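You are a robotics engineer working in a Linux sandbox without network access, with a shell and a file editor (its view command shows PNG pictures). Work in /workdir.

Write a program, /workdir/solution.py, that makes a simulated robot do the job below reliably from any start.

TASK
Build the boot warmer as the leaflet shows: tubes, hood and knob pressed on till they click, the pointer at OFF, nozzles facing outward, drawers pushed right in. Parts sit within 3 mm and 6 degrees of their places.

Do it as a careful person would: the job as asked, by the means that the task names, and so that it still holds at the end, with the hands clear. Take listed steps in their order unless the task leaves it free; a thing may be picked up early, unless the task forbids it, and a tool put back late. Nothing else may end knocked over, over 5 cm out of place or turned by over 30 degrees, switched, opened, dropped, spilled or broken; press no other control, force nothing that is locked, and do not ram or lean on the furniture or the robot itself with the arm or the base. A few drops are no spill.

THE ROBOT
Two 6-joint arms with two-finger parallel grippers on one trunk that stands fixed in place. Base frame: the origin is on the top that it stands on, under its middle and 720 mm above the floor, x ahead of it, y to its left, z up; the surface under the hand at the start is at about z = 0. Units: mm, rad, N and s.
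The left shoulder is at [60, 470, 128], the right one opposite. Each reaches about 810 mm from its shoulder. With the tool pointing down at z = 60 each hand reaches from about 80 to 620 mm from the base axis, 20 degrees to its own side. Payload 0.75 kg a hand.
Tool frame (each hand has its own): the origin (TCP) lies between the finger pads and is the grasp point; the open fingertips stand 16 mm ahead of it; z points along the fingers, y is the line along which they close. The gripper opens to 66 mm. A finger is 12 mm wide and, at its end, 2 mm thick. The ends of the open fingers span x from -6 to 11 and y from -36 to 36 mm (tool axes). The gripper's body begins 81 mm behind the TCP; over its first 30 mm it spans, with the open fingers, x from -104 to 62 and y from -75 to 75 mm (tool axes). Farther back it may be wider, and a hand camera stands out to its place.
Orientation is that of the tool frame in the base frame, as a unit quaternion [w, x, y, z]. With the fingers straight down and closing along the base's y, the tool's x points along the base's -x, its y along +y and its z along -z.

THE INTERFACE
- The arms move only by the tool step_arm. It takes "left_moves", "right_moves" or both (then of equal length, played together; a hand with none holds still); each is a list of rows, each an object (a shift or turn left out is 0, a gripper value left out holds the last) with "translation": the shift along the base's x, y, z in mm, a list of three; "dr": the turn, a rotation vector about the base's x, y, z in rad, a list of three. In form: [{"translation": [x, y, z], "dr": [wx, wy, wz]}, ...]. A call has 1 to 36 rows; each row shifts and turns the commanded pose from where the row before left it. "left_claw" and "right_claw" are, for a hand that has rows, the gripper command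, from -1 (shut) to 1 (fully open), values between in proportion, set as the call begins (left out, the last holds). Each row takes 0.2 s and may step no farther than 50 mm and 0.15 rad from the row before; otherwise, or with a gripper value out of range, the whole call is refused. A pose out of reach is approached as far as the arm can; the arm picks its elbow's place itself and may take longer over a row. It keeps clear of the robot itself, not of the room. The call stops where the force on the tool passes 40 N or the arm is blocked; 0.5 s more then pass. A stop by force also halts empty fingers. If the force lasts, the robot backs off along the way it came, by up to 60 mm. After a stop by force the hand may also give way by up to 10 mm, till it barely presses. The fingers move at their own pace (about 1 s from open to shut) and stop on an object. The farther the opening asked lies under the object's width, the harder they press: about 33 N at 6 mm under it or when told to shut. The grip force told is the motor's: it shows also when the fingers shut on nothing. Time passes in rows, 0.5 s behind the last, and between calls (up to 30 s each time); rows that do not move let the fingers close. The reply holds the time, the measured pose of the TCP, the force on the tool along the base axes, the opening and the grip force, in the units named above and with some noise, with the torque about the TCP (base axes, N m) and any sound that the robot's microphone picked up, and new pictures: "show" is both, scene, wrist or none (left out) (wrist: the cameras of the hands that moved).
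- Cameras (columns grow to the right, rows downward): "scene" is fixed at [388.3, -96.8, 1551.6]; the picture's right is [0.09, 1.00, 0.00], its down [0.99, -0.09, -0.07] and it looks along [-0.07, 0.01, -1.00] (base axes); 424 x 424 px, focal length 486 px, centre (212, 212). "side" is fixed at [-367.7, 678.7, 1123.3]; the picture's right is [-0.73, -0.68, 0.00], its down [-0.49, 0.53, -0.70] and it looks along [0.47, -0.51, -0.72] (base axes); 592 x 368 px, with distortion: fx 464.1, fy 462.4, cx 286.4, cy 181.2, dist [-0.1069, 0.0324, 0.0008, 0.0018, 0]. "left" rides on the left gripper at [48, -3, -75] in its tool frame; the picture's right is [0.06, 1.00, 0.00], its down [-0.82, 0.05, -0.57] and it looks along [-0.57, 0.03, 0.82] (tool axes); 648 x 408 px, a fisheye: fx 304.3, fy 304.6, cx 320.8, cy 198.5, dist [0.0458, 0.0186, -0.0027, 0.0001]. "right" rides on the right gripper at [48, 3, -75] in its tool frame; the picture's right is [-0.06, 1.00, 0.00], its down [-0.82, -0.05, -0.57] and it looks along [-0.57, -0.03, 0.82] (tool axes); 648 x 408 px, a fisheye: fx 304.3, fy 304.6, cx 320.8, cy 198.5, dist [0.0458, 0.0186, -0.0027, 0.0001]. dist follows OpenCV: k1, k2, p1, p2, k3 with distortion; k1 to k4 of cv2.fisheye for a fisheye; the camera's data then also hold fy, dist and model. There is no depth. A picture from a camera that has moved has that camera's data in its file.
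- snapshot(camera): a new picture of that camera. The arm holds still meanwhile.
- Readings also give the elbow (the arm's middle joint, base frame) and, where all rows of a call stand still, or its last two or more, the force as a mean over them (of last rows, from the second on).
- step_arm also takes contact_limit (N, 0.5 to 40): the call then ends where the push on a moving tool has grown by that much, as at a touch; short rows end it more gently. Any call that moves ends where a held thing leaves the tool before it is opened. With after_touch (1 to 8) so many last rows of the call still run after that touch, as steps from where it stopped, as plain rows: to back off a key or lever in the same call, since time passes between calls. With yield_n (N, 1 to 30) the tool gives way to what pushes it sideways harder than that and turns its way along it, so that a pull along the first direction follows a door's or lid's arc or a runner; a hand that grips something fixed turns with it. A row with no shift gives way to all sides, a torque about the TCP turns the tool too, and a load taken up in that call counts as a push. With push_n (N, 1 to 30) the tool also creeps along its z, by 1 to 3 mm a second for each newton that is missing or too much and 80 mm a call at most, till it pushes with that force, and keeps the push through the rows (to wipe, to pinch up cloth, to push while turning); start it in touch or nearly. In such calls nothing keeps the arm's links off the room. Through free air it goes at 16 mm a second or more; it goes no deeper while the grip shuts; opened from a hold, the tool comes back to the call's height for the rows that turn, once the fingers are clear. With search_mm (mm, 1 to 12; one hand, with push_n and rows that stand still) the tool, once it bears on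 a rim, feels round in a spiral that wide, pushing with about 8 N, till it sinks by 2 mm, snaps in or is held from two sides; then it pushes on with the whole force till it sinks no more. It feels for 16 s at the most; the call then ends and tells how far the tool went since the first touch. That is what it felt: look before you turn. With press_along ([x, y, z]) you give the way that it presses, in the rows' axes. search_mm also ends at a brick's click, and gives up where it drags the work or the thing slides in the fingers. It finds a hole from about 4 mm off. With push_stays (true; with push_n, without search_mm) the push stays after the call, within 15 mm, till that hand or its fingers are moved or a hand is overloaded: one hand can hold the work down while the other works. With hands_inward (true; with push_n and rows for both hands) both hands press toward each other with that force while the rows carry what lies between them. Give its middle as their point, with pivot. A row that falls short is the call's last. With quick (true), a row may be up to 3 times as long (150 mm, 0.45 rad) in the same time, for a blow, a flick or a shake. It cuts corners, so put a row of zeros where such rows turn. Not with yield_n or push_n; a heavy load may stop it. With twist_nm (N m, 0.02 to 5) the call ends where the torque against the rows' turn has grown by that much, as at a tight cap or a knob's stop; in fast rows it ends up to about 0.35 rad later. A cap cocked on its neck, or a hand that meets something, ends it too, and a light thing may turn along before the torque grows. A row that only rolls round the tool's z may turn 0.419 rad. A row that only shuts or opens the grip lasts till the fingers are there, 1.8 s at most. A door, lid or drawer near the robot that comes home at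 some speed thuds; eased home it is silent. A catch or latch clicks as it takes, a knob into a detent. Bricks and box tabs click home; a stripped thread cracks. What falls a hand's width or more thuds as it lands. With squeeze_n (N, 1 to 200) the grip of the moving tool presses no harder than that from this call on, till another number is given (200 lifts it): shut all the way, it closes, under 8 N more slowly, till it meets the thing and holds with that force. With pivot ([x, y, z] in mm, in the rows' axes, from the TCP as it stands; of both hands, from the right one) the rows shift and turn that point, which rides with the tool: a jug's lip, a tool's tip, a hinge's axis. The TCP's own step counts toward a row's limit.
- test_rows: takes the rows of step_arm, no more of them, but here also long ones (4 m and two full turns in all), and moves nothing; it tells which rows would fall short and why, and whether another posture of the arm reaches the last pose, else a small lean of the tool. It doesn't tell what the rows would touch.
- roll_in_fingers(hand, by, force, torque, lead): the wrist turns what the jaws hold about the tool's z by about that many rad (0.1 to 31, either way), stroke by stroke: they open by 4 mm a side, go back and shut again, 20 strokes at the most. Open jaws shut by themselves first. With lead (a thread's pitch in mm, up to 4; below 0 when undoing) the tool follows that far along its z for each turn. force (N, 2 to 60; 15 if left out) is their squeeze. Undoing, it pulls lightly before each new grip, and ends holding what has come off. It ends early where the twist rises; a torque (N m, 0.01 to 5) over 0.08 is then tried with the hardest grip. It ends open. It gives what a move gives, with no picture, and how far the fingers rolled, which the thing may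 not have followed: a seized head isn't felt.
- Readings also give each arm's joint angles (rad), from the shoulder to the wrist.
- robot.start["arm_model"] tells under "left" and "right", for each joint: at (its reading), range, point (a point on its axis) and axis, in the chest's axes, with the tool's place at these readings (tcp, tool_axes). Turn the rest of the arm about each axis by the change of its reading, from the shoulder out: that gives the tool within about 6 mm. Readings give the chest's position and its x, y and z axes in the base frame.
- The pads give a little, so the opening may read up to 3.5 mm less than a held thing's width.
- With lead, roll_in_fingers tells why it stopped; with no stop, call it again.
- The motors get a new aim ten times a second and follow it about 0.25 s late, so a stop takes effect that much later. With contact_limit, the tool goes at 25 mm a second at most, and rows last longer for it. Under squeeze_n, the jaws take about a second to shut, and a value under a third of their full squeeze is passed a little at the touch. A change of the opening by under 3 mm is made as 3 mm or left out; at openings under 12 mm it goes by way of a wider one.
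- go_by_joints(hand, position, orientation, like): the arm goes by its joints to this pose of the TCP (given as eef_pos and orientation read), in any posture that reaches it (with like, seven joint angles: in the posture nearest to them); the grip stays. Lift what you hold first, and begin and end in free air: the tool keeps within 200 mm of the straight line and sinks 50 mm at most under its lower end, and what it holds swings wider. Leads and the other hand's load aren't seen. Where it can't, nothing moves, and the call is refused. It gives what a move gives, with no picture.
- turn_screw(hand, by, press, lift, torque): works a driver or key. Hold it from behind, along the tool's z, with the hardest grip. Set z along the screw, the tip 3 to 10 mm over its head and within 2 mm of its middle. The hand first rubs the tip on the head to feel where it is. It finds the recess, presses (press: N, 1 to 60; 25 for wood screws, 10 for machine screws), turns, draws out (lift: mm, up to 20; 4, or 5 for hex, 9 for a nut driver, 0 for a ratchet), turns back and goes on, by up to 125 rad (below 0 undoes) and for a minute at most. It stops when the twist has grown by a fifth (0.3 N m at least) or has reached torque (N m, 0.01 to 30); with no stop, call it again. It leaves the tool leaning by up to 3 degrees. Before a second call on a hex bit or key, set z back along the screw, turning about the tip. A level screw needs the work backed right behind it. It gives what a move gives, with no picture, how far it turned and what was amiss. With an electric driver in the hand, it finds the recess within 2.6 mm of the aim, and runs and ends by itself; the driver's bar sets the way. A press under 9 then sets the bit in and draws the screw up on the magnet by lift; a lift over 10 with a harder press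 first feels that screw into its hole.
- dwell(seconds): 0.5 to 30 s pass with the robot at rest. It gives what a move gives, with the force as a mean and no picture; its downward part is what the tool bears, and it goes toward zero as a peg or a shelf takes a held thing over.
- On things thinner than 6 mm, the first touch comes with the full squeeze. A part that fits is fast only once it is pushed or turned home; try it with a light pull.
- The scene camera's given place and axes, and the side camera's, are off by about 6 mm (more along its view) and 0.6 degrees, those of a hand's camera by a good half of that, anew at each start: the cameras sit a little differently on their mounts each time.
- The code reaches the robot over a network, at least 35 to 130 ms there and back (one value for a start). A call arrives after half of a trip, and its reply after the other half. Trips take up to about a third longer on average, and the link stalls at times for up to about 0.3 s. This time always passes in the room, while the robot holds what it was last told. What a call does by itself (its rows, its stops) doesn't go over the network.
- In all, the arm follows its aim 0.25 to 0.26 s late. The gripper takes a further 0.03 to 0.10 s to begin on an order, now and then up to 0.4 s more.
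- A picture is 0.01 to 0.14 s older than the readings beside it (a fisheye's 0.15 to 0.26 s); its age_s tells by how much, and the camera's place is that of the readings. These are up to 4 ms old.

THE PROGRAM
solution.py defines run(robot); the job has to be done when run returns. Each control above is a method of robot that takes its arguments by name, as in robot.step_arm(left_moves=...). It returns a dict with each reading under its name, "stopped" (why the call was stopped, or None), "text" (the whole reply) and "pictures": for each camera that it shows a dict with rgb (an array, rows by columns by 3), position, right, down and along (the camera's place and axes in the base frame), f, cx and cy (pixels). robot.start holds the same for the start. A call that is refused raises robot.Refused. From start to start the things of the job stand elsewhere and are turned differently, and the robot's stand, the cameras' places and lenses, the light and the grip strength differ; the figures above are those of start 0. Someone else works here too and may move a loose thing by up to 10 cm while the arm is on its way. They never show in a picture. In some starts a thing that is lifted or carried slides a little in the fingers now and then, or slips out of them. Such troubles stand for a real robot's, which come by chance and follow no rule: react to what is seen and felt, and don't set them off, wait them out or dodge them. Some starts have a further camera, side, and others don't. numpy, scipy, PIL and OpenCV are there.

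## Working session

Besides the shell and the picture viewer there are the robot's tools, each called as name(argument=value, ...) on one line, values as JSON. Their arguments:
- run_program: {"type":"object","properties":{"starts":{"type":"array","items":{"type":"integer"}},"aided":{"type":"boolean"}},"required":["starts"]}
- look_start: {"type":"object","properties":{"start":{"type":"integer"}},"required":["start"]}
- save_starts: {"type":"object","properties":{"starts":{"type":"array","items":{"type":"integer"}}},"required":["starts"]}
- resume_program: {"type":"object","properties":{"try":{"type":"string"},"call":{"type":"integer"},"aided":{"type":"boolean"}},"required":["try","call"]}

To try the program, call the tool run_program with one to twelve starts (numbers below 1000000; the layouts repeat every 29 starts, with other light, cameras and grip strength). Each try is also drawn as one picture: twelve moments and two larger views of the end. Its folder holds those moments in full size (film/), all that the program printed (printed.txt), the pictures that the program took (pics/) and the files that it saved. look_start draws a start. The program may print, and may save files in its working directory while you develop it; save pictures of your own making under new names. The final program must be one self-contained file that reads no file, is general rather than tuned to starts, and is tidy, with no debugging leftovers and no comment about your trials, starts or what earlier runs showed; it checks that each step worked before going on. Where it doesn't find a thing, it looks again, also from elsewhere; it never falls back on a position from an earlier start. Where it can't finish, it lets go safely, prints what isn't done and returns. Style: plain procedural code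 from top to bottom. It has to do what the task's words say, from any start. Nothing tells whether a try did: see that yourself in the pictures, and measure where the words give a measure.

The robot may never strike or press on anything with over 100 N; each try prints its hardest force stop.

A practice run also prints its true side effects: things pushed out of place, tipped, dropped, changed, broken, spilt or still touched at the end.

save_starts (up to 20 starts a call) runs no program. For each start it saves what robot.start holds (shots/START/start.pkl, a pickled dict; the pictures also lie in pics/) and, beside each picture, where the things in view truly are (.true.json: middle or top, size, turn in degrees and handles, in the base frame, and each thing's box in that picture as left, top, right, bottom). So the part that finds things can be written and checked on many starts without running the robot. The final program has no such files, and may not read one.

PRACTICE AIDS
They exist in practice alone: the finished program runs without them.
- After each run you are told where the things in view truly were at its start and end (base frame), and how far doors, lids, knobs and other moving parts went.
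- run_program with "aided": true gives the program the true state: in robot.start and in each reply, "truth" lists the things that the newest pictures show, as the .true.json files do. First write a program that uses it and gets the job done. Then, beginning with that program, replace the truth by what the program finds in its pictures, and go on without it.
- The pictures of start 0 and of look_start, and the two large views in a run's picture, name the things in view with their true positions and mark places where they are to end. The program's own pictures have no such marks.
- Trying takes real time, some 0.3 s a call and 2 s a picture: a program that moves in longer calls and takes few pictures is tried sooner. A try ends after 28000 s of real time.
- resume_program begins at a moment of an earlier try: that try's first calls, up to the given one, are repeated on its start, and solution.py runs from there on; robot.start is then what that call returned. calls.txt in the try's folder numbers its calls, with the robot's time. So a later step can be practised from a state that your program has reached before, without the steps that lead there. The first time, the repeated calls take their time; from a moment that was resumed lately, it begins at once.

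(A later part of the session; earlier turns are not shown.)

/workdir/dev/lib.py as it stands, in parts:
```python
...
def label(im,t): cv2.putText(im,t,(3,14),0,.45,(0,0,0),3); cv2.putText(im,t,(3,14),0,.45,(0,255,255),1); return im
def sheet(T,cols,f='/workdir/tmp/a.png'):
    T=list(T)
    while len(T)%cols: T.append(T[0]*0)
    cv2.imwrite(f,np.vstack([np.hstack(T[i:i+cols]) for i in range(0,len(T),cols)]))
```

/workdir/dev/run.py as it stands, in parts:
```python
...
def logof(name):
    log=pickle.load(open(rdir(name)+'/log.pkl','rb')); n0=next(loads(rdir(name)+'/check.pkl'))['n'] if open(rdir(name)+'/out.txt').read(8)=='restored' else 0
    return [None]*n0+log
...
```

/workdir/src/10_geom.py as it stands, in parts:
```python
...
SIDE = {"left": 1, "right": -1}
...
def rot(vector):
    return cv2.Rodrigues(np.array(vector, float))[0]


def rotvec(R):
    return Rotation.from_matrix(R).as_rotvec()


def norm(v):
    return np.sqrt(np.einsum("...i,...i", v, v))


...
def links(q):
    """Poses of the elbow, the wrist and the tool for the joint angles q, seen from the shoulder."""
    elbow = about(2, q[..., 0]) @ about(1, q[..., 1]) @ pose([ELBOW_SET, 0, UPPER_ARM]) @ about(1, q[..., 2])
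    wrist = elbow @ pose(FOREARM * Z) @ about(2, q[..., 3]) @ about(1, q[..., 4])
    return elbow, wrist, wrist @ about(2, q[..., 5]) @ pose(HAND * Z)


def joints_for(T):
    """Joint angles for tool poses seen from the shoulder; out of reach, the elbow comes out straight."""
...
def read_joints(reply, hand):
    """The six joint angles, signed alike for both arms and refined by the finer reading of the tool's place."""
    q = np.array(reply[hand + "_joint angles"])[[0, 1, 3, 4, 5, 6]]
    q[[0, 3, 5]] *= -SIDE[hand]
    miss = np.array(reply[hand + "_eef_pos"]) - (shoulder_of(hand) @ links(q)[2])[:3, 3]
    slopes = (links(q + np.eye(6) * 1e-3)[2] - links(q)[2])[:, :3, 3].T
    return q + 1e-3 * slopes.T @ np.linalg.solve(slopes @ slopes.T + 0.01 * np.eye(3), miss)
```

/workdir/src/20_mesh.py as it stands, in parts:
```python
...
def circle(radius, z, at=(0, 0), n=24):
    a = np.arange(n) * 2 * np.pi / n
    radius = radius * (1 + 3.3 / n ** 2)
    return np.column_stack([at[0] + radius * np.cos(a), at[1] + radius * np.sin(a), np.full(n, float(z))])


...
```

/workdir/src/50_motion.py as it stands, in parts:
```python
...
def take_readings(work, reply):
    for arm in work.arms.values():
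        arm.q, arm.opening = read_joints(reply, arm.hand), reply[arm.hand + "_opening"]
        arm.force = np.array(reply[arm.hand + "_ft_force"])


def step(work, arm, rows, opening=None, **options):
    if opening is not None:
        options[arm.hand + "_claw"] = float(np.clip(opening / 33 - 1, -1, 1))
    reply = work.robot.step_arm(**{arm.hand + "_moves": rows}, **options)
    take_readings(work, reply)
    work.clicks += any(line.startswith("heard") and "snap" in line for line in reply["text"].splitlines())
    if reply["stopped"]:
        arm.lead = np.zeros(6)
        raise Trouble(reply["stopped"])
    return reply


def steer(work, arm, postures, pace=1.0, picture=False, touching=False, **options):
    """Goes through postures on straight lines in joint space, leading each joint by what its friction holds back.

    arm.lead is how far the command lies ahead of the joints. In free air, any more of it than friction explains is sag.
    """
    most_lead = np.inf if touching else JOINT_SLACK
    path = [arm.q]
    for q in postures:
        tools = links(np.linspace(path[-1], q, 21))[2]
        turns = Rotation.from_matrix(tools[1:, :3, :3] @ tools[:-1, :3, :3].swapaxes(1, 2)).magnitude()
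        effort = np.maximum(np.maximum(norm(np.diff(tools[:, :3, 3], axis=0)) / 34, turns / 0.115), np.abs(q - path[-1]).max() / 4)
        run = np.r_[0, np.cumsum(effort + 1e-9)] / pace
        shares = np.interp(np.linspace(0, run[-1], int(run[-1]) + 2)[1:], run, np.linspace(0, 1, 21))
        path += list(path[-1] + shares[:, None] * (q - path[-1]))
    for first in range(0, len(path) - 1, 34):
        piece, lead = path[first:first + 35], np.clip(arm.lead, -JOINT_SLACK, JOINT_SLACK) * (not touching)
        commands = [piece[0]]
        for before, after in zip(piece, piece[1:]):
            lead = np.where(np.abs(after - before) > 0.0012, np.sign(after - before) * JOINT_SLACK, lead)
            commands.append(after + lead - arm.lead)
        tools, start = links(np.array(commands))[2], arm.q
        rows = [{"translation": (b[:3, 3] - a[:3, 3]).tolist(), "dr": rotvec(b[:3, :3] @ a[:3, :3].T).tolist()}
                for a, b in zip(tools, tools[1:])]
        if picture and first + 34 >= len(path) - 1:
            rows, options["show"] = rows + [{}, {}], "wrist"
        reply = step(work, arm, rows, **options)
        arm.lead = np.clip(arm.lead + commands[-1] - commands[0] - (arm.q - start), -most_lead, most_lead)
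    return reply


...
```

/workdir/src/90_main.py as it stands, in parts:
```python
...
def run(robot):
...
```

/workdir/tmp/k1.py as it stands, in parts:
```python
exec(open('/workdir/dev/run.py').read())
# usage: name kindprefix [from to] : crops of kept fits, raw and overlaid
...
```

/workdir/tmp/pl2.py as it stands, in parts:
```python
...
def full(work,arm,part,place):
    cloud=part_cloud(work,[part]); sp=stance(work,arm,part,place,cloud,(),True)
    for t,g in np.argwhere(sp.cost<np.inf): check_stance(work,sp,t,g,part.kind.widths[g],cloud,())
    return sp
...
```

```bash
cd /workdir; sed -n '/== .* cartridge/,$p' runs/015_start11/out.txt | cut -c1-170 | grep -v "feed\|  spot" | head -230
```

```text
== #136 t=353 cartridge right cost 0.2 grip 22 from [ -90.8 -399.4   31. ] to seat [ 2.9 -1.2 59. ]
   seen 0.96 [-0.2  0.2  0.2 -0.  -0.1 -0.1] err[ 0.1 -0.6 -0.1] yaw 42/-138 tilt 0/0
   seen 0.86 [ 0.1  0.1 -0.1 -0.2  0.3  0.1] err[-0.1 -0.3  0. ] yaw 42/-138 tilt 0/0
   at [ 0.2  0.1  0.1  0.5 -0.   0.4] [0.3 0.3 1.4]
   shut 18.9 20 [1.1 0.  6.9]
   held 0.80 [313, 68, 308, 304, 308, 140, 101] [ 0.7  0.1 -0.2  0.3  0.4 -0.6] open 18.9 err[-0.1  0.2  0. ] yaw 42/-138 tilt 0/1
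   held 0.87 [348, 277, 149, 349, 344, 108, 123] [ 0.1  0.   0.3  0.  -0.  -0. ] open 18.9 err[-0.5  0.   0.3] yaw 90/-90 tilt 0/0
   support 0.65 915 [ 0.2 -0.2 -0.1 -0.2  1.3 -0.4]
   held 0.88 [336, 274, 154, 337, 333, 110, 109] [-0. -0.  0.  0.  0. -0.] open 18.9 err[-0.8 -0.   0.4] yaw 90/-90 tilt 0/1
   support 0.63 1851 [ 0.2 -0.1 -0.1 -0.2 -0.3 -0.2]
   mouth [0. 0.] [ 0.1 -0.8 31.5] [-2.3 -2.7 -1.8]
      eased [0.7 0.4 0.1] [2.1 2.7 1.5]
   support 0.69 2580 [ 0.2 -0.1  0.1 -0.  -0.2 -0.2]
   placed 0.95 [ 0.3 -0.   0. ] turn 0.5 err[-0.  -0.1 -0.2] yaw 90/-90 tilt 0/0
== #167 t=394 cartridge left cost 2.7 grip 22 from [-132.1  318.2   31.1] to flat [-224.  200.    0.]
   seen 0.93 [ 0.2  0.4 -0.   0.3  0.2 -0.6] err[ 0.2  0.4 -0.6] yaw -31/149 tilt 0/0
   seen 0.87 [ 0.   0.2 -0.1 -0.  -0.2  0.2] err[ 0.2  0.2 -0.3] yaw -31/149 tilt 0/0
   at [-0.   0.2  0.1  0.7  0.8  0.4] [-0.2 -1.2 -2.2]
   shut 18.9 20 [ 1.9 -1.2  0.7]
   held 0.75 [275, 76, 110, 275, 100, 69, 33] [-0.   0.2  0.   0.6  1.1  0.9] open 18.9 err[ 0.6 -0.2  0.3] yaw -31/149 tilt 0/0
   held 0.63 [228, 82, 115, 225, 224, 64, 55] [ 0.  -0.2 -0.1 -0.1  0.   0.2] open 18.9 err[-0.1  0.3 -0.8] yaw -0/-180 tilt 2/2
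   held 0.65 [240, 87, 163, 234, 178, 80, 85] [-0.   0.   0.1  0.1 -0.  -0.1] open 18.9 err[ 0.3 -0.1 -0. ] yaw 0/-180 tilt 0/0
   mouth [0. 0.] [ 0.5 -1.2  5.5] [ 0.6 -3.4 -0.2]
      eased [ 1.  -1.6 -0.2] [ 0.2 -1.5  4.8]
   left 0.77 err[-0.3  0.2 -0.3] yaw 0/-180 tilt 0/0
== #198 t=435 cartridge right cost 0.7 grip 97 from [-223.3  198.2   21.7] to seat [40.7  0.2 59. ]
   seen 0.83 [-0.5 -0.1 -0.1 -0.3 -0.8  0.5] err[-0.6 -0.6  0.2] yaw -0/-180 tilt 0/0
   seen 0.82 [-0.1 -0.   0.   0.1  0.  -0.2] err[-0.6 -0.5  0. ] yaw 0/-180 tilt 0/0
   at [-0.1  0.4 -0.   1.3  1.8  1.5] [ 0.6  2.1 -2.4]
   shut 44.8 46 [ 0.4  1.9 -0.1]
   held 0.79 [585, 50, 36, 31, 345, -57, 87] [-0.1 -0.2  0.1 -1.1  2.1 -1.5] open 44.8 err[-1.3 -0.2  0. ] yaw -0/180 tilt 0/0
   held 0.89 [658, 655, 222, 291, 118, 70, 46] [-0.  -0.   0.   0.1  0.   0. ] open 44.8 err[0.1 0.1 0. ] yaw -90/90 tilt 3/3
   support 0.83 1272 [ 0.1  0.1  0.1 -0.2  0.1  0.1]
   held 0.88 [655, 655, 249, 317, 217, 79, 30] [-0.  -0.  -0.1  0.   0.  -0.1] open 44.8 err[ 0.2  0.4 -0.5] yaw -90/90 tilt 1/1
   support 0.85 2289 [-0.  -0.1 -0.   0.3  0.   0.1]
   mouth [0. 0.] [ 1.7  1.5 30.5] [0.  0.4 0.4]
      eased [0.1 0.2 1.7] [2.  2.9 4.3]
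   support 0.86 2349 [-0.1  0.   0.   0.  -0.1  0.2]
   placed 0.94 [-0.1 -0.6 -0.1] turn 0.2 err[-0.3  0.8  0.2] yaw -90/90 tilt 0/0
== #234 t=486 hood left cost 2.3 grip 19 from [-75.6 430.1  22.7] to flat [-212.  -52.    0.]
   seen 0.90 [ 1.1 -0.6 -0.1  0.4  0.5 -0.3] err[-0.2  0.6 -0.7] yaw -86/95 tilt 13/14
   seen 0.88 [-0.4  0.4 -0.  -0.1 -0.2 -0.1] err[-0.3  0.4 -0.8] yaw -86/95 tilt 13/14
   at [ 0.  -0.2 -0.1  0.3 -0.3 -0.3] [-0.2 -0.8  1.3]
   shut 56.7 57.2 [ 1.8 -0.3  4. ]
   held 0.80 [1872, 1882, 1871, 94, 1840, 40, -133] [ 0.6 -0.2  0.   0.3  0.2 -1.3] open 56.7 err[0.1 0.4 0.3] yaw -85/95 tilt 14/14
   held 0.82 [1853, 0, 1852, 1849, 213, -128, 277] [-0.5  3.8 -0.3 -1.4 -0.2  4.6] open 56.7 err[-0.3  0.2 -0.2] yaw -30/150 tilt 2/2
   held 0.81 [1827, 1824, 1828, 867, 654, 305, 225] [-0.  -0.4  0.   0.  -0.  -0. ] open 56.7 err[-0.3  0.6 -0.3] yaw -30/150 tilt 1/1
   mouth [0. 0.] [-0.5  2.4  2.1] [ 1.2 -3.3  0. ]
      eased [-0.1 -0.2  0.1] [-1.  -1.3 -0.2]
   left 0.85 err[-0.7  0.2 -0.5] yaw -30/151 tilt 1/0
== #263 t=532 hood right cost 0.1 grip 22 from [-211.7  -51.8   15.5] to seat [21.8  0.2 79. ]
   seen 0.86 [-1.4 -0.5 -0.   0.  -0.6  0.3] err[-0.7 -0.5 -0.2] yaw 150/151 tilt 1/0
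   seen 0.84 [ 0.2  0.4  0.2 -0.2  0.1  0.3] err[-0.9 -0.4  0.1] yaw 150/151 tilt 0/0
   at [-0.1 -0.3  0.1 -1.5  0.1  0.9] [-0.4 -0.3 -1.5]
   shut 56.7 57.2 [-0.4  1.7 -0.3]
   held 0.86 [2158, -216, -165, 2146, -236, 109, -254] [-0.1 -0.9  0.  -0.3  0.5  0.7] open 56.7 err[-0.3  0.4  0.5] yaw 151/151 tilt 1/0
   held 0.83 [2094, -177, -68, 159, -166, 96, -22] [-0.3  0.9 -0.2  0.4 -0.1 -0.5] open 56.7 err[ 0.5 -0.5 -0.2] yaw -90/-90 tilt 3/3
   support 0.94 1059 [-0.1 -0.2  0.   0.3 -0.6 -0.2]
   held 0.83 [2093, -194, 243, 114, -127, 128, -216] [ 0.1  0.   0.1  0.  -0.1 -0. ] open 56.7 err[-0.3  0.2  0.6] yaw -90/-90 tilt 1/1
   support 0.87 2376 [-0.  -0.1 -0.  -0.4  0.1 -0. ]
   mouth [0. 0.] [-0.9 -0.2 29. ] [3.  2.7 0.3]
      press 12 [0.8 1.6 4.3] [ 2.5  3.  17.4] [ 0.7 -0.6 -0. ]
      press 19 [0.8 1.6 4.3] [ 2.6  3.  19.3] [ 0.9 -0.7 -0. ]
      press 26 [1.  1.7 3.8] [ 5.7  7.5 25.3] [ 1.  -1.1  0. ]
      press 32 [1.  1.9 3.4] [ 5.2  7.9 29.5] [ 1.1 -1.1  0. ]
      press 32 [1.  1.9 3.3] [ 5.4  6.2 29.5] [ 1.2 -1.2  0. ]
      eased [0.4 1.5 3.8] [ 1.6  0.6 -2.4]
   held 0.83 [2037, -156, 2009, 190, -131, 99, -38] [-1.2 -1.  -0.1  0.1 -0.1 -0.7] open 57.0 err[-0.4 -0.2  0.4] yaw -90/-90 tilt 1/1
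   support 0.92 2187 [-0.  -0.2 -0.  -0.  -0.  -0.1]
   mouth [-1.5  0. ] [ 0.3 -0.3 29.3] [ 2.9  5.4 -0.5]
      press 12 [-0.2  0.2  5. ] [ 4.4  5.7 12. ] [ 1.1 -1.   0. ]
      press 19 [-1.1 -1.2  4.7] [ 5.5  6.  15. ] [ 1.2 -1.3  0.8]
      press 26 [-3.  -1.8  2.4] [ 7.5  9.3 19.9] [ 1.  -1.4  0.6]
   #317 None ['heard: snap']
      press 32 [-0.1 -1.4 -0.3] [11.1 16.7 20.9] [ 0.9 -1.  -0.2]
      eased [-0.9 -2.4 -0.4] [ 8.3 12.  -2.2]
   support 0.89 2688 [-0.1 -0.1  0.1 -1.9 -1.5  0.3]
   placed 0.90 [ 0.3 -0.3  0.4] turn 0.9 err[ 0.6 -0.2  0.2] yaw -90/-90 tilt 1/0
== #323 t=608 knob right cost 0.4 grip 290 from [-218.  -258.5    9.7] to seat [-47.4  -2.2  79.5]
   seen 0.77 [ 0.6  0.2 -1.  -0.1  0.5 -2.2] err[-0.1 -0.  -1.5] yaw 139/-41 tilt 3/0
   seen 0.74 [-0.  -0.  -0.2  0.1  0.  -0.4] err[ 0.   0.  -1.9] yaw 139/-41 tilt 3/0
   at [ 0.1 -0.1  0.1 -0.2  0.8 -0.3] [ 1.3 -0.7  2. ]
   shut 29.0 29.5 [1.8 1.6 9.2]
   held 0.57 [136, 127, 95, 0, 139, -118, 67] [-0.   1.3 -0.5 -0.7  0.4 -1.2] open 29.0 err[ 1.2 -0.1 -1.7] yaw 139/-41 tilt 3/1
   held 0.65 [163, 150, 137, 48, 149, 90, 114] [ 0.2  0.4 -0.2  0.3  0.3 -0.5] open 29.0 err[-0.  -0.4 -2.2] yaw 90/-90 tilt 1/4
   support 0.90 1206 [ 0.   0.1  0.  -0.3  0.5  0.1]
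   held 0.65 [163, 152, 137, 51, 150, -57, 91] [ 0.2 -0.1 -0.   0.1  0.  -0.3] open 29.0 err[-0.1 -0.4 -1. ] yaw 90/-90 tilt 1/3
   support 0.86 2364 [ 0.   0.   0.   0.2 -0.   0.3]
   mouth [0. 0.] [-0.  -0.2 15.7] [3.1 5.1 0. ]
      press 12 [ 0.4  0.3 -1.5] [ 2.9  3.6 12.9] [ 1.  -0.3  0.1]
   #344 None ['heard: snap']
      press 19 [ 0.2 -0.1 -2.3] [ 1.8  3.3 16.3] [ 1.  -0.4  0.1]
      eased [ 0.3 -0.2 -2.1] [ 1.8  2.6 -7.5]
   support 0.91 2745 [ 0.   0.1 -0.   0.2  0.   0.3]
   placed 0.64 [-0.  -0.  -0.4] turn 2.3 err[0.5 0.3 0.4] yaw 91/-90 tilt 2/0
== #350 t=646 long tube right cost 0.4 grip 64 from [ 105.1 -385.5   89.1] to seat [ 41.6 -96.4  79. ]
   seen 0.32 [-0.5  0.7 -0.2 -0.1 -0.7 -5.6] err[ 1.   0.8 -5.4] yaw 3/-90 tilt 1/0
   seen 0.50 [ 0.4 -0.8 -3.4 -1.3 -0.3  5.7] err[-0.3  0.6  0.3] yaw -1/-90 tilt 0/0
   at [-0.1  0.4  0.2  0.1 -0.1  0.3] [ 2.8  0.1 -0.9]
   shut 30.4 31 [ 3.6 -0.1 -0.2]
   held 0.25 [166, -73, -108, -21, 57, -84, 9] [ 0.1 -0.1  0.1 -0.1  0.3 -0.3] open 30.4 err[-0.5  0.3  0.3] yaw -1/-90 tilt 1/0
   held 0.25 [163, -115, -97, -12, 61, -89, -37] [-0.2  0.1  0.1 -0.2  0.1  0.4] open 30.4 err[-0.4  0.1  0.3] yaw 0/-84 tilt 1/1
   support 0.91 765 [ 0.1  0.1  0.   0.  -0.1 -0.4]
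   held 0.25 [164, -119, -149, -39, 22, -91, -36] [ 0.1  0.   0.1  0.  -0.1 -0. ] open 30.4 err[0.  0.7 0.4] yaw -0/-84 tilt 0/0
   support 0.90 1425 [ 0.1  0.2 -0.   0.1 -0.2 -0.2]
   mouth [0. 0.] [ 0.3 -0.2 20.6] [ 0.5  0.  -3. ]
      press 12 [-0.   0.6  1.3] [ 2.5  3.3 13.1] [ 0.7 -0.3 -0.4]
      press 19 [0.3 0.3 1.3] [ 3.1  3.5 16.9] [ 0.8 -0.4 -0.5]
   #377 None ['heard: snap']
      press 26 [-0.1  0.5  0.4] [ 5.6  6.  21.9] [ 1.  -0.6 -0.6]
      eased [-0.   0.5  0.7] [4.8 5.5 0.5]
   support 0.64 3150 [-0.1  0.1 -0.1 -0.2 -0.3  0.3]
   placed 0.18 [-0.3 -0.9  0.9] turn 1.4 err[-1.  -0.6  1.3] yaw 1/-85 tilt 1/0
== #383 t=692 long tube left cost 0.4 grip 91 from [105.1 385.   88.6] to seat [40.8 93.2 79. ]
   seen 0.75 [-1.1 -0.1  0.  -1.   0.1  0.1] err[ 0.1  2.  -0.4] yaw 100/-90 tilt 1/0
   seen 0.74 [-0.1 -0.1  0.3 -0.   0.1  0. ] err[ 0.1  2.1 -0.4] yaw 100/-90 tilt 1/0
   at [ 0.2  0.1 -0.2  0.5 -0.5  1.6] [ 0.5 -1.1 -2.4]
   shut 30.1 31 [ 1.6 -0.5  0.1]
   held 0.63 [397, 106, 236, 356, 330, 247, 267] [ 0.5  0.2 -0.5  0.4 -0.3  0. ] open 30.1 err[0.3 2.  0.5] yaw 101/-90 tilt 1/0
   held 0.45 [251, 130, 110, 240, 171, 108, 177] [-0.  -0.1  0.1 -0.1 -0.   0.9] open 30.1 err[ 0.1  1.  -0.2] yaw 75/-116 tilt 0/2
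   support 0.93 681 [ 0.1  0.  -0.1  0.6  0.3 -0.3]
   held 0.46 [252, 131, 130, 237, 175, 85, 168] [-0.  -0.3 -0.   0.2  0.   0.9] open 30.1 err[ 0.4  1.3 -1.2] yaw 75/-116 tilt 0/2
   support 0.91 1359 [ 0.1  0.   0.  -0.1 -0.1 -0.5]
   mouth [0. 0.] [ 0.2 -0.  20.3] [-0.9  0.1 -1.4]
      press 12 [ 0.1 -0.9 -0. ] [-1.6  1.3 10. ] [-0.4  0.3  0.4]
   #410 None ['heard: snap']
      press 19 [ 0.1 -0.6 -0.6] [ 1.1 -1.6 16.4] [-0.3  0.2  0.2]
      eased [ 0.1  0.2 -0.8] [-1.1  4.  -2.6]
   support 0.71 3729 [-0.1 -0.   0.1  0.4 -0.1  0.2]
   placed 0.60 [0.1 0.4 0. ] turn 1.2 err[0.7 1.  0.2] yaw 76/-116 tilt 1/0
== #416 t=740 short tube left cost 0.2 grip 50 from [ 29.9 385.   58.6] to seat [-44.3  93.3  79. ]
   seen 0.92 [ 0.8 -1.5  0.1  0.2 -0.3  2.8] err[1.2 0.7 2.3] yaw -17/-90 tilt 2/0
   seen 0.70 [ 0.2  0.1 -0.2 -0.2  0.2 -1.1] err[0.9 0.9 1.2] yaw -17/-90 tilt 2/0
   at [-0.1  0.   0.1  0.6  0.2 -1. ] [ 0.8 -0.3  2.1]
   shut 29.7 31 [ 2.1 -2.3  4.4]
   held 0.22 [-25, -241, -214, -69, -89, -133, -152] [ 0.6  1.1  0.1  1.1  0.3 -0.5] open 29.7 err[-0.3 -0.1  1.1] yaw -16/-91 tilt 1/1
   held 0.20 [-6, -170, -123, -45, -114, -111, -69] [ 0.   0.4  0.2  1.5 -0.2 -1.3] open 29.7 err[0.9 0.7 2.1] yaw 150/77 tilt 3/3
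   support 0.87 681 [-0.2 -0.1 -0.1 -0.1 -0.2 -0.5]
   held 0.17 [-30, -139, -76, -55, -133, -119, -87] [ 0.   0.6  0.   1.5 -0.1 -1.3] open 29.7 err[0.5 0.8 1.4] yaw 150/76 tilt 1/2
   support 0.87 1302 [-0.2 -0.1  0.  -0.2  0.3 -0.7]
   mouth [0. 0.] [ 0.2  0.2 22.2] [ 0.1 -0.8 -2.6]
      press 12 [ 0.3  0.4 16.1] [ 2.9 -5.5 10.6] [-0.3 -0.2  0. ]
      eased [ 0.2  0.4 16.1] [-0.6 -1.1 -1.3]
   held 0.19 [9, -149, -97, -40, -126, -117, -69] [ 0.3  0.5  0.1  1.3  0.1 -1.1] open 29.7 err[0.8 0.2 1.7] yaw 150/76 tilt 1/2
   support 0.84 1317 [-0.2 -0.   0.  -0.2  0.1 -0.6]
   mouth [-1.5  0. ] [-1.8  2.  20.9] [-2.4  4.6 -1.4]
      press 12 [ 0.7 -0.3 16.2] [ 1.5 -2.5 11.7] [ 0.1 -0.5 -0.5]
      eased [-0.2  0.8 16.2] [0.5 0.  0. ]
   held 0.20 [11, -132, -77, -43, -86, -111, -79] [ 0.1  0.8  0.4  1.5  0.1 -1.1] open 29.7 err[0.1 0.5 1.5] yaw 150/76 tilt 0/2
   support 0.83 1371 [-0.2 -0.2  0.  -0.2  0.3 -0.7]
   mouth [1.5 0. ] [ 0.5  0.4 21.6] [ 2.3 -4.8 -0.2]
      press 12 [-0.2  0.7 16.1] [ 1.3 -3.5 12.9] [-0.9 -0.1 -0.3]
      eased [-0.7  1.  16. ] [ 2.6 -4.4  1.3]
   held 0.22 [49, -123, -61, -53, -91, -109, -60] [ 0.1  1.1  0.1  1.7  0.2 -1.7] open 29.7 err[ 0.5 -0.5  1.8] yaw 150/76 tilt 1/3
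   support 0.82 1395 [-0.2 -0.1 -0.  -0.1  0.4 -0.5]
   mouth [ 0.  -1.5] [ 0.5 -0.5 19.9] [ 2.1 -4.  -0.8]
      press 12 [ 0.8 -0.7 15.6] [ 1.1 -4.5 12.9] [-0.6 -0.5 -0.3]
      eased [ 0.9 -0.8 15.7] [ 1.  -0.3 -0.4]
   held 0.23 [53, -126, -73, -36, -74, -119, -64] [-0.3  1.4  0.1  1.9  0.5 -1.6] open 29.7 err[ 0.9 -0.8  1.8] yaw 150/76 tilt 2/3
   support 0.85 1308 [-0.2 -0.1 -0.  -0.2  0.2 -0.6]
   mouth [0.  1.5] [-0.3  0.  19.2] [ 2.7 -3.  -1.1]
      press 12 [-0.5 -1.2  3.7] [ 3.2 -2.  11.2] [-0.9 -0.4 -0.2]
      press 19 [-1.  -0.6  3.6] [ 3.9 -7.  14.7] [-1.  -0.4 -0.2]
      press 26 [-0.9 -0.5  3.5] [  5.9 -10.4  18.2] [-1.3 -0.3 -0.1]
   #490 None ['heard: snap']
      press 32 [-0.6 -0.7  2.7] [  6.2 -11.2  23.7] [-1.6 -0.1 -0.2]
      eased [-0.9 -0.9  2.7] [ 4.3 -9.2 -7.2]
   support 0.71 2379 [-0.3 -0.4  0.1  0.4  0.   1.9]
   placed 0.45 [ 1.9 -0.5  1.5] turn 2.1 err[ 2.6 -0.6  3.3] yaw 150/75 tilt 3/0
== #496 t=833 short tube right cost 0.9 grip 54 from [  28.6 -495.5   18.7] to seat [-43.  -97.8  79. ]
   seen 0.60 [ 0.3  0.2 -0.2 -1.1 -0.2 -0.6] err[-0.4 -0.6  0.1] yaw -99/83 tilt 92/92
   seen 0.54 [ 0.5 -0.   0.   0.2 -0.   0.1] err[-0.2 -0.7  0.2] yaw -99/83 tilt 92/92
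   at [ 0.1 -0.  -0.3 -0.3 -0.6  0.6] [ 2.7 -1.4 -2.5]
   shut 30.4 31 [ 0.6 -1.9 -0.9]
   held 0.49 [349, -188, -137, 59, -19, -85, -159] [-0.   0.6 -0.   0.4 -0.   0. ] open 30.4 err[-0.5 -0.2  0.7] yaw -96/83 tilt 91/92
   held 0.37 [34, -167, -94, 316, -87, -79, -134] [ 0.2 -0.7  0.  -0.7 -0.2  2.8] open 29.7 err[-0.3 -0.3  0.5] yaw 135/-60 tilt 2/2
   support 0.87 489 [-0.  -0.1  0.1 -2.1  0.9 -0.5]
   held 0.40 [349, -134, -100, 11, -17, -103, -161] [ 0.1  0.   0.1  0.  -0.2  0.1] open 29.7 err[-0.7  0.4  0.7] yaw 135/-60 tilt 1/1
   support 0.55 1215 [ 0.2  0.2  0.   0.1  0.3 -0.1]
   mouth [0. 0.] [-0.3  0.3 21.7] [-0.1  2.  -2.3]
      press 12 [0.2 0.4 1.3] [ 0.4  2.7 15.3] [ 0.4 -0.5  0.4]
   #521 None ['heard: snap']
      press 19 [-0.4  0.2  0.4] [ 3.2  2.9 18.2] [ 0.3 -0.1  0.5]
      eased [-0.3  0.1  0.5] [0.3 4.  0.6]
   support 0.47 3120 [-0.1 -0.4 -0.   0.4 -0.2 -0.3]
   placed 0.48 [ 0.  -0.1  0.7] turn 0.4 err[0.  0.2 0.4] yaw 135/-60 tilt 0/0
== #527 t=887 nozzle left cost 2.6 grip 56 from [ 91.2 334.2  23.7] to seat [ 40.9  93.6 219. ]
   seen 0.80 [-0.5  0.7  0.1 -0.8 -0.1  0.6] err[0.4 1.2 0.4] yaw -140/-140 tilt 90/90
   seen 0.72 [-0.5 -0.1 -0.1 -0.1 -0.2 -0. ] err[0.2 0.9 0.3] yaw -140/-140 tilt 90/90
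   at [-0.  -0.1 -0.   0.3 -0.1  0.6] [ 4.8 -1.6 -1.6]
   shut 31.1 32.7 [ 0.9 -1.1  0.3]
   held 0.68 [390, 373, 354, 294, 83, 156, -116] [ 0.2 -1.3  2.9 -0.3  0.2 -0.3] open 31.1 err[0.  1.1 0. ] yaw -142/-143 tilt 92/91
   held 0.54 [242, 241, 228, 159, 18, -84, -112] [-0.5 -0.9 -0.6  0.1 -0.2  0.2] open 31.1 err[-0.3 -0.7  0.5] yaw 89/89 tilt 4/3
   support 0.47 687 [ 0.2  0.9 -0.   1.7 -0.6  0.6]
   held 0.54 [237, 240, 207, 148, 31, -5, -114] [ 0.3 -0.5 -0.2  0.1 -0.   0.1] open 31.1 err[-0.6 -0.3  0.1] yaw 91/91 tilt 2/1
   support 0.51 1377 [ 0.2 -0.  -0.2  0.9 -0.9  1.4]
   mouth [0. 0.] [ 0.5  0.3 21.6] [ 1.8 -6.8  0.2]
      press 12 [-0.4  1.   0.1] [ 4.4 -9.2 10.3] [-1.7 -0.1 -0.1]
      eased [-0.4  1.   0.1] [ 3.7 -9.8  0.9]
   support 0.61 2136 [-0.1  0.2 -0.   0.8 -0.4  0.4]
   placed 0.76 [-1.5  0.9  0. ] turn 2.9 err[-1.6 -0.5  0.2] yaw 91/91 tilt 3/0
== #562 t=941 nozzle right cost 3.2 grip 599 from [ 140.6 -263.5   20.6] to seat [ 40.1 -97.2 219. ]
   seen 0.65 [-1.1  2.4  0.4 -1.9 -1.6 -2.1] err[-1.3 -0.1 -1.5] yaw -86/-85 tilt 92/89
   seen 0.61 [ 2.2 -0.1 -1.   0.2 -0.4  0.2] err[-1.1 -0.5 -1.4] yaw -87/-85 tilt 92/89
   at [ 0.2  0.2  0.1 -0.   0.6 -0.9] [-4.3 -1.8  1.4]
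   shut 31.5 32.7 [-3.  -2.3  0.9]
   held 0.68 [227, 145, 231, 154, 294, -9, 121] [ 1.3  3.  -1.1 -0.2  0.9 -1.3] open 31.5 err[-0.   0.2  0.3] yaw -85/-85 tilt 89/89
   held 0.72 [354, 354, 343, 215, 57, -52, 59] [-0.1  0.4  0.4  0.5  0.2 -0.6] open 31.5 err[-0.6  1.   0.4] yaw -89/-90 tilt 3/2
   support 0.57 735 [0.1 0.2 0.2 0.7 1.  1. ]
   held 0.72 [353, 359, 317, 304, 66, 149, 67] [ 0.2 -0.   0.1  0.1  0.  -0.1] open 31.5 err[-1.1  0.3  0.5] yaw -90/-91 tilt 0/1
   support 0.52 1368 [ 0.1  0.1  0.1  0.6 -0.6  0.8]
   mouth [0. 0.] [-0.1  0.1 19.4] [0.5 2.4 0.5]
      eased [ 0.4  0.6 -0. ] [-3.2  0.2  4. ]
   support 0.61 2148 [ 0.   0.2 -0.1  1.2 -0.2  0.3]
   placed 0.88 [-0.1  0.1 -0.3] turn 1.5 err[-0.6  0.5 -0.3] yaw -91/-90 tilt 1/0
== #591 t=990 nozzle right cost 3.0 grip 163 from [ 136.  -172.2   20.7] to seat [-45.4 -96.4 159. ]
   seen 0.78 [ 0.9  2.1 -0.1 -0.4 -1.5  0.7] err[0.6 0.4 0.4] yaw -45/-44 tilt 86/85
   seen 0.75 [-0.3 -0.2  0.  -0.2 -0.1 -0.2] err[0.5 0.3 0.1] yaw -45/-44 tilt 86/85
   at [-0.   0.2  0.   0.2 -0.4  0.8] [ 0.1 -0.2  0.7]
   shut 30.8 32.7 [-1.2 -1.1  4.9]
   held 0.64 [314, 302, 297, 158, 54, 101, -48] [-0.3  0.8 -0.3  0.8  0.  -0.6] open 30.8 err[0.4 0.1 0.7] yaw -44/-43 tilt 85/85
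   held 0.69 [346, 200, 298, 103, 36, -34, 73] [-0.3 -0.  -0.2 -0.   0.   0.1] open 30.8 err[-1.1 -0.3  0.8] yaw -90/-91 tilt 3/3
   support 0.50 762 [ 0.2  0.3 -0.2 -0.  -0.4  0.8]
   held 0.70 [352, 120, 320, 219, 61, -65, -43] [ 0.2  0.  -0.   0.  -0.  -0. ] open 30.8 err[-1.3  0.2  0.5] yaw -90/-91 tilt 0/1
   support 0.35 1779 [-0.  -0.1 -0.1  0.5 -0.2 -0.2]
   mouth [0. 0.] [ 0.1 -0.2 19.5] [ 1.3 -2.4  0.3]
      eased [0.7 0.5 0.9] [-1.3 -1.2 -0.4]
   support 0.68 2319 [-0.  -0.1  0.3  0.8 -0.2 -1.1]
   placed 0.86 [-0.7  0.6  1.7] turn 1.5 err[-1.5  0.5  0.5] yaw -91/-91 tilt 1/0
== #617 t=1046 nozzle left cost 4.8 grip 825 from [154.6 254.6  20.2] to seat [-44.9  93.3 159. ]
```

```bash
cd /workdir && for s in 8 9 24; do sed -n '/== .* hood/,$p' runs/015_start$s/out.txt | cut -c1-170 | grep -v "feed\|  spot" | head -34; tail -4 runs/015_start$s/out.txt | cut -c1-150; done; grep -A8 "== .* short" runs/015_start9/out.txt | head
```

```text
== #236 t=509 hood left cost 0.6 grip 29 from [-134.   342.5   24.9] to seat [21.8 -0.2 79. ]
   seen 0.89 [-0.2  1.   0.1 -0.8 -0.4 -0.4] err[-0.7  0.1 -0.5] yaw -66/114 tilt 0/0
   seen 0.66 [-0.3  0.9 -0.5 -4.3 -0.8  1.9] err[-8.1 -0.7  1.4] yaw -67/113 tilt 1/0
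   at [-0.2  0.2 -0.1  0.2  0.   0.3] [-0.1 -0.2  1.1]
   shut 56.9 57.2 [-1.5  0.5  5.8]
   held 0.49 [750, 108, -111, 294, 304, 226, 396] [ 0.4  0.2  0.2  0.3 -0.8 -0.9] open 56.9 err[-7.8 -4.2  1.4] yaw -67/113 tilt 2/0
   held 0.52 [764, 157, -26, 218, 302, 173, 289] [-0.8 -0.3 -0.5 -1.3 -1.1  2. ] open 56.9 err[-5.8 -2.3  1.5] yaw -89/90 tilt 1/1
   support 0.85 981 [-0.   0.2  0.1  0.2  0.4  0.3]
   held 0.46 [632, 155, -165, 292, 311, 5, 265] [-0.2  0.8 -0.2  1.1 -0.9 -1.6] open 56.9 err[-8.  -2.4  2.1] yaw -89/90 tilt 1/0
   support 0.82 1971 [-0.   0.1 -0.   0.2  0.2  0.2]
   mouth [0. 0.] [-0.4  0.  28. ] [ 0.9 -2.1 -1.7]
      press 12 [-8.3  0.7  6.2] [-0.3 -1.6  4.2] [-0.3  1.5  0. ]
      press 19 [-4.1  1.1  5.5] [  4.8 -10.2  13.8] [-0.3  0.6  0.2]
      press 26 [-4.7  1.5  5.4] [  9.3 -13.8  17.8] [-1.  -0.3  0.1]
      press 32 [-5.5  1.6  5.5] [  8.3 -14.2  23.5] [-2.1  0.4  0.3]
      press 32 [-6.3  1.9  5.7] [  8.5 -12.6  22.5] [-3.   1.   0.3]
!! CRASH Traceback (most recent call last):
  File "solution.py", line 1731, in run
    fill(work, seats)
    ~~~~^^^^^^^^^^^^^
  File "solution.py", line 1711, in fill
    carry(work, leg)
    ~~~~~^^^^^^^^^^^
  File "solution.py", line 1663, in carry
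    put(work, arm, place, leg.end.turn)
    ~~~^^^^^^^^^^^^^^^^^^^^^^^^^^^^^^^^
  File "solution.py", line 1617, in put
    if push_home(work, arm, T, place):
       ~~~~~~~~~^^^^^^^^^^^^^^^^^^^^^
  File "solution.py", line 1597, in push_home
    press(work, arm, np.zeros(3))
    ~~~~~^^^^^^^^^^^^^^^^^^^^^^^^
  File "solution.py", line 836, in press
    steer(work, arm, [arm.q + slopes @ force / JOINT_STIFFNESS], touching=True)
Refused: row 1 steps farther than a row can; nothing moved

END #266 t=550 cpu=80 ['hood', 'knob', 'long tube', 'long tube', 'short tube', 'short tube', 'nozzle', 'nozzle', 'nozzle', 'nozzle']
== #303 t=514 hood left cost 0.5 grip 26 from [-153.9  312.    23.4] to seat [21.6  0.8 79. ]
   seen 0.91 [-0.2  0.3  0.1 -2.4  1.2 -0.6] err[-0.3  1.2 -0.2] yaw 24/-156 tilt 10/10
   seen 0.89 [ 0.5  0.   0.   0.1  0.2 -0.2] err[-0.2  1.5 -0.3] yaw 24/-156 tilt 10/10
   at [-0.3 -0.3  0.2 -0.4  0.6 -0.7] [ 0.7 -0.4  1.3]
   shut 56.8 57.2 [-0.8  0.1  3.5]
   held 0.87 [1927, 1926, 1928, 364, 1922, -14, 33] [-0.1 -0.3  0.2 -0.2  0.8 -1.2] open 56.8 err[-0.5  1.   0.7] yaw 24/-156 tilt 11/11
   held 0.87 [1928, 1933, 1925, 1940, 932, 57, 138] [-0.1  0.1 -0.  -0.1 -0.   0. ] open 56.8 err[-0.1  0.4  0. ] yaw -90/90 tilt 3/3
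   support 0.91 1290 [-0.  -0.1 -0.1  0.1 -0.6  0. ]
   held 0.87 [1948, 1947, 1950, 1944, 695, 49, 91] [0.1 0.1 0.  0.  0.  0. ] open 56.8 err[0.2 0.4 0.2] yaw -90/90 tilt 1/1
   support 0.86 2688 [-0.1 -0.1 -0.  -0.1  0.   0.2]
   mouth [0. 0.] [ 0.3  0.  30.5] [ 1.3 -3.1 -1.4]
      press 12 [-0.  -0.8  4.1] [ 2.4 -4.8  9.8] [-0.7 -0.3 -0.6]
      press 19 [-0.5 -0.4  4. ] [ 4.  -7.4 15.2] [-0.3 -0.3 -1.2]
      press 26 [-0.9  0.2  3.8] [ 5.9 -8.8 20.6] [-0.  -0.3 -2. ]
      press 32 [-1.8  1.   3.7] [ 5.1 -9.9 27.3] [-0.3 -0.2 -1.9]
      press 32 [-2.1  1.9  3.6] [  6.1 -10.9  26.8] [-0.5 -0.2 -2. ]
!! CRASH Traceback (most recent call last):
  File "solution.py", line 1731, in run
    fill(work, seats)
    ~~~~^^^^^^^^^^^^^
  File "solution.py", line 1711, in fill
    carry(work, leg)
    ~~~~~^^^^^^^^^^^
  File "solution.py", line 1663, in carry
    put(work, arm, place, leg.end.turn)
    ~~~^^^^^^^^^^^^^^^^^^^^^^^^^^^^^^^^
  File "solution.py", line 1617, in put
    if push_home(work, arm, T, place):
       ~~~~~~~~~^^^^^^^^^^^^^^^^^^^^^
  File "solution.py", line 1597, in push_home
    press(work, arm, np.zeros(3))
    ~~~~~^^^^^^^^^^^^^^^^^^^^^^^^
  File "solution.py", line 836, in press
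    steer(work, arm, [arm.q + slopes @ force / JOINT_STIFFNESS], touching=True)
Refused: row 1 steps farther than a row can; nothing moved

END #332 t=554 cpu=80 ['hood', 'knob', 'long tube', 'long tube', 'short tube', 'short tube', 'nozzle', 'nozzle', 'nozzle', 'nozzle']
== #227 t=476 hood left cost 0.6 grip 17 from [-156.2  398.9   21.6] to seat [22.5 -0.6 79. ]
   seen 0.89 [ 0.  -0.2 -0.2  0.2 -0.3 -0.3] err[ 0.1 -0.4  0.3] yaw 174/174 tilt 10/9
   seen 0.82 [-0.   0.2  0.  -0.1  0.2 -0.1] err[-0.1 -0.2  0.2] yaw 174/174 tilt 9/9
   at [-0.1  0.1  0.  -0.2  0.3  0.1] [ 0.2 -1.7  1.8]
   shut 56.9 57.2 [-0.5 -0.5  6. ]
   held 0.86 [2108, 2109, -224, -106, 2111, -374, 48] [-0.   0.1  0.2 -0.2  0.7 -0.8] open 56.9 err[ 0.4 -0.3 -0. ] yaw 173/173 tilt 9/9
   held 0.85 [2077, 2079, -246, -142, 396, 42, -30] [ 0.   0.   0.  -0.1 -0.1 -0. ] open 56.9 err[-0.  -0.1  0. ] yaw 90/90 tilt 2/2
   support 0.86 954 [-0.1 -0.1 -0.  -0.5  0.2  0.3]
   held 0.86 [2096, 2096, -231, -171, -281, 40, 5] [-0.  0.  0. -0. -0.  0.] open 56.9 err[ 0.5  0.1 -0.1] yaw 90/90 tilt 1/1
   support 0.82 1995 [-0.1  0.  -0.  -0.2  0.3  0.4]
   mouth [0. 0.] [-0.  -1.3 30.5] [-0.1  1.2  0.8]
      press 12 [ 0.5 -1.1  3.6] [ 2.3 -5.2 15.3] [ 0.2 -1.  -0.6]
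      press 19 [ 0.5 -1.   3.6] [ 1. -1. 19.] [ 0.1 -1.  -0.8]
      press 26 [ 0.4 -0.8  3.7] [ 1.8 -6.1 28.6] [ 0.  -0.9 -0.9]
      press 32 [ 0.4 -0.6  3.7] [ 1.7 -5.9 33.3] [ 0.1 -1.  -1.2]
      press 32 [ 0.3 -0.5  3.7] [ 3.1 -6.2 31.4] [ 0.  -0.9 -1.2]
!! CRASH Traceback (most recent call last):
  File "solution.py", line 1731, in run
    fill(work, seats)
    ~~~~^^^^^^^^^^^^^
  File "solution.py", line 1711, in fill
    carry(work, leg)
    ~~~~~^^^^^^^^^^^
  File "solution.py", line 1663, in carry
    put(work, arm, place, leg.end.turn)
    ~~~^^^^^^^^^^^^^^^^^^^^^^^^^^^^^^^^
  File "solution.py", line 1617, in put
    if push_home(work, arm, T, place):
       ~~~~~~~~~^^^^^^^^^^^^^^^^^^^^^
  File "solution.py", line 1597, in push_home
    press(work, arm, np.zeros(3))
    ~~~~~^^^^^^^^^^^^^^^^^^^^^^^^
  File "solution.py", line 836, in press
    steer(work, arm, [arm.q + slopes @ force / JOINT_STIFFNESS], touching=True)
Refused: row 1 steps farther than a row can; nothing moved

END #257 t=523 cpu=81 ['hood', 'knob', 'long tube', 'long tube', 'short tube', 'short tube', 'nozzle', 'nozzle', 'nozzle', 'nozzle']
```

```bash
cd /workdir && tail -32 runs/015_start11/out.txt | cut -c1-170 | grep -v "^    [a-z~]"; cat > tmp/j3.py <<'E'
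exec(open('/workdir/dev/run.py').read())
D=[]
for name in sys.argv[1:]:
    log=logof(name)
    for h in SIDE:
        T=None; prev=None
        for i,(nm,k,r) in enumerate(log):
            if nm!='step_arm': continue
            q=read_joints(r,h)
            if T is None: T=links(q)[2]; prev=q; continue
            if h+'_moves' not in k: continue
            for row in k[h+'_moves']:
                T=T.copy(); T[:3,3]+=row.get('translation',0); T[:3,:3]=rot(row.get('dr',[0,0,0]))@T[:3,:3]
            Ts=links(q+1e-4*np.eye(6))[2]; T0=links(q)[2]
            J=np.array([[*(t[:3,3]-T0[:3,3])/1000,*rotvec(t[:3,:3]@T0[:3,:3].T)] for t in Ts])/1e-4
            D.append([*(joints_for(T)-q),*(-J@np.r_[r[h+'_ft_force'],r[h+'_torque']]),*(q-prev),*q,len(D) and i]); prev=q
D=np.array(D); np.save('/workdir/tmp/D.npy',D)
im=np.full((700,1350,3),255,np.uint8)
for j in range(6):
    x,y=D[:,j]-np.median(D[:,j]),D[:,6+j]; sx,sy=np.abs(x).max(),np.abs(y).max(); ox,oy=225+450*(j%3),175+350*(j//3)
    cv2.line(im,(ox-210,oy),(ox+210,oy),(200,)*3); cv2.line(im,(ox,oy-165),(ox,oy+165),(200,)*3)
    for a,b,d in zip(x,y,D[:,12+j]): cv2.circle(im,(int(ox+a/sx*210),int(oy-b/sy*165)),2,(0,0,255) if d>.002 else (255,0,0) if d<-.002 else (0,150,0),-1)
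    cv2.putText(im,'j%d x+-%.0f mrad y+-%.2f Nm'%(j+1,sx*1e3,sy),(ox-210,oy-150),0,.5,(0,0,0))
cv2.imwrite('/workdir/tmp/a.png',im)
E
export OMP_NUM_THREADS=1 OPENBLAS_NUM_THREADS=1; python3 tmp/j3.py 015_start11
cat > tmp/t1.py <<'E'
exec(open('/workdir/dev/run.py').read())
# when did things move by themselves
name=sys.argv[1]; log=logof(name); last={}
for i,e in enumerate(log):
    if e and e[2].get('pictures'):
        now=[t for t in e[2].get('truth',[]) if sys.argv[2] in t['name']]
        s=str([(t['centre'],t['yaw']) for t in now])
        for t in now:
            key=tuple(np.round(np.array(t['centre'])))
            if not any(norm(np.array(key)-k)<1.9 for k in last): last[key]=1; print(i+1,e[2].get('time'),t['centre'],t['yaw'],t['tilt'],[e[2][h+'_eef_pos'] for h in SIDE])
E
python3 tmp/t1.py 015_start24 long | head -20; python3 tmp/t1.py 015_start8 hood | head -5;  grep "==" runs/015_start24/out.txt
```

```text
   seen 0.77 [-0.3 -0.4 -0.   0.3 -0.4 -0.5] err[ 0.  -0.4 -0.8] yaw 142/142 tilt 110/110
   at [-0.3 -0.3 -0.7 -0.7  1.3 -0.6] [-0.7  1.5  8.2]
   shut 25.5 27.167939999999998 [-1.3  1.   6.2]
   held 0.53 [238, 141, -63, -57, 233, -114, 227] [-0.   0.8 -0.9 -1.3  1.5 -2.4] open 25.5 err[-1.9  0.1  1.1] yaw 142/144 tilt 109/110
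!! CRASH Traceback (most recent call last):
  File "solution.py", line 1731, in run
  File "solution.py", line 1711, in fill
  File "solution.py", line 1663, in carry
  File "solution.py", line 1608, in put
  File "solution.py", line 830, in travel
  File "solution.py", line 738, in steer
  File "solution.py", line 704, in step
  File "solution.py", line 1794, in f
           ~~~~~~~~~~~~^^
Refused: row 28 steps farther than a row can; nothing moved

END #632 t=1072 cpu=113 ['nozzle']
== #43 t=215 drawer right cost 0.1 grip 2 from [-100.  -214.3   21.6] to seat [   0.  -108.7   17.2]
== #91 t=276 drawer left cost 0.2 grip 2 from [-158.3  197.8   19.6] to seat [ -0.2 108.3  17.2]
== #137 t=334 cartridge left cost 0.6 grip 21 from [ 31.  306.1  31.4] to seat [ 3.5  1.1 59. ]
== #167 t=378 cartridge right cost 8.1 grip 159 from [ -78.5 -311.5   34. ] to flat [  14.  -244.    19.1]
== #196 t=429 cartridge right cost 2.7 grip 117 from [  -9.6 -242.9   19.5] to seat [41.  0. 59.]
== #227 t=476 hood left cost 0.6 grip 17 from [-156.2  398.9   21.6] to seat [22.5 -0.6 79. ]Traceback (most recent call last):
  File "/workdir/tmp/t1.py", line 10, in <module>
    if not any(norm(np.array(key)-k)<1.9 for k in last): last[key]=1; print(i+1,e[2].get('time'),t['centre'],t['yaw'],t['tilt'],[e[2][h+'_eef_pos'] for h in SIDE])
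                                                                                                                                 ~~~~^^^^^^^^^^^^^^
KeyError: 'left_eef_pos'
Traceback (most recent call last):
  File "/workdir/tmp/t1.py", line 10, in <module>
    if not any(norm(np.array(key)-k)<1.9 for k in last): last[key]=1; print(i+1,e[2].get('time'),t['centre'],t['yaw'],t['tilt'],[e[2][h+'_eef_pos'] for h in SIDE])
                                                                                                                                 ~~~~^^^^^^^^^^^^^^
KeyError: 'left_eef_pos'
```

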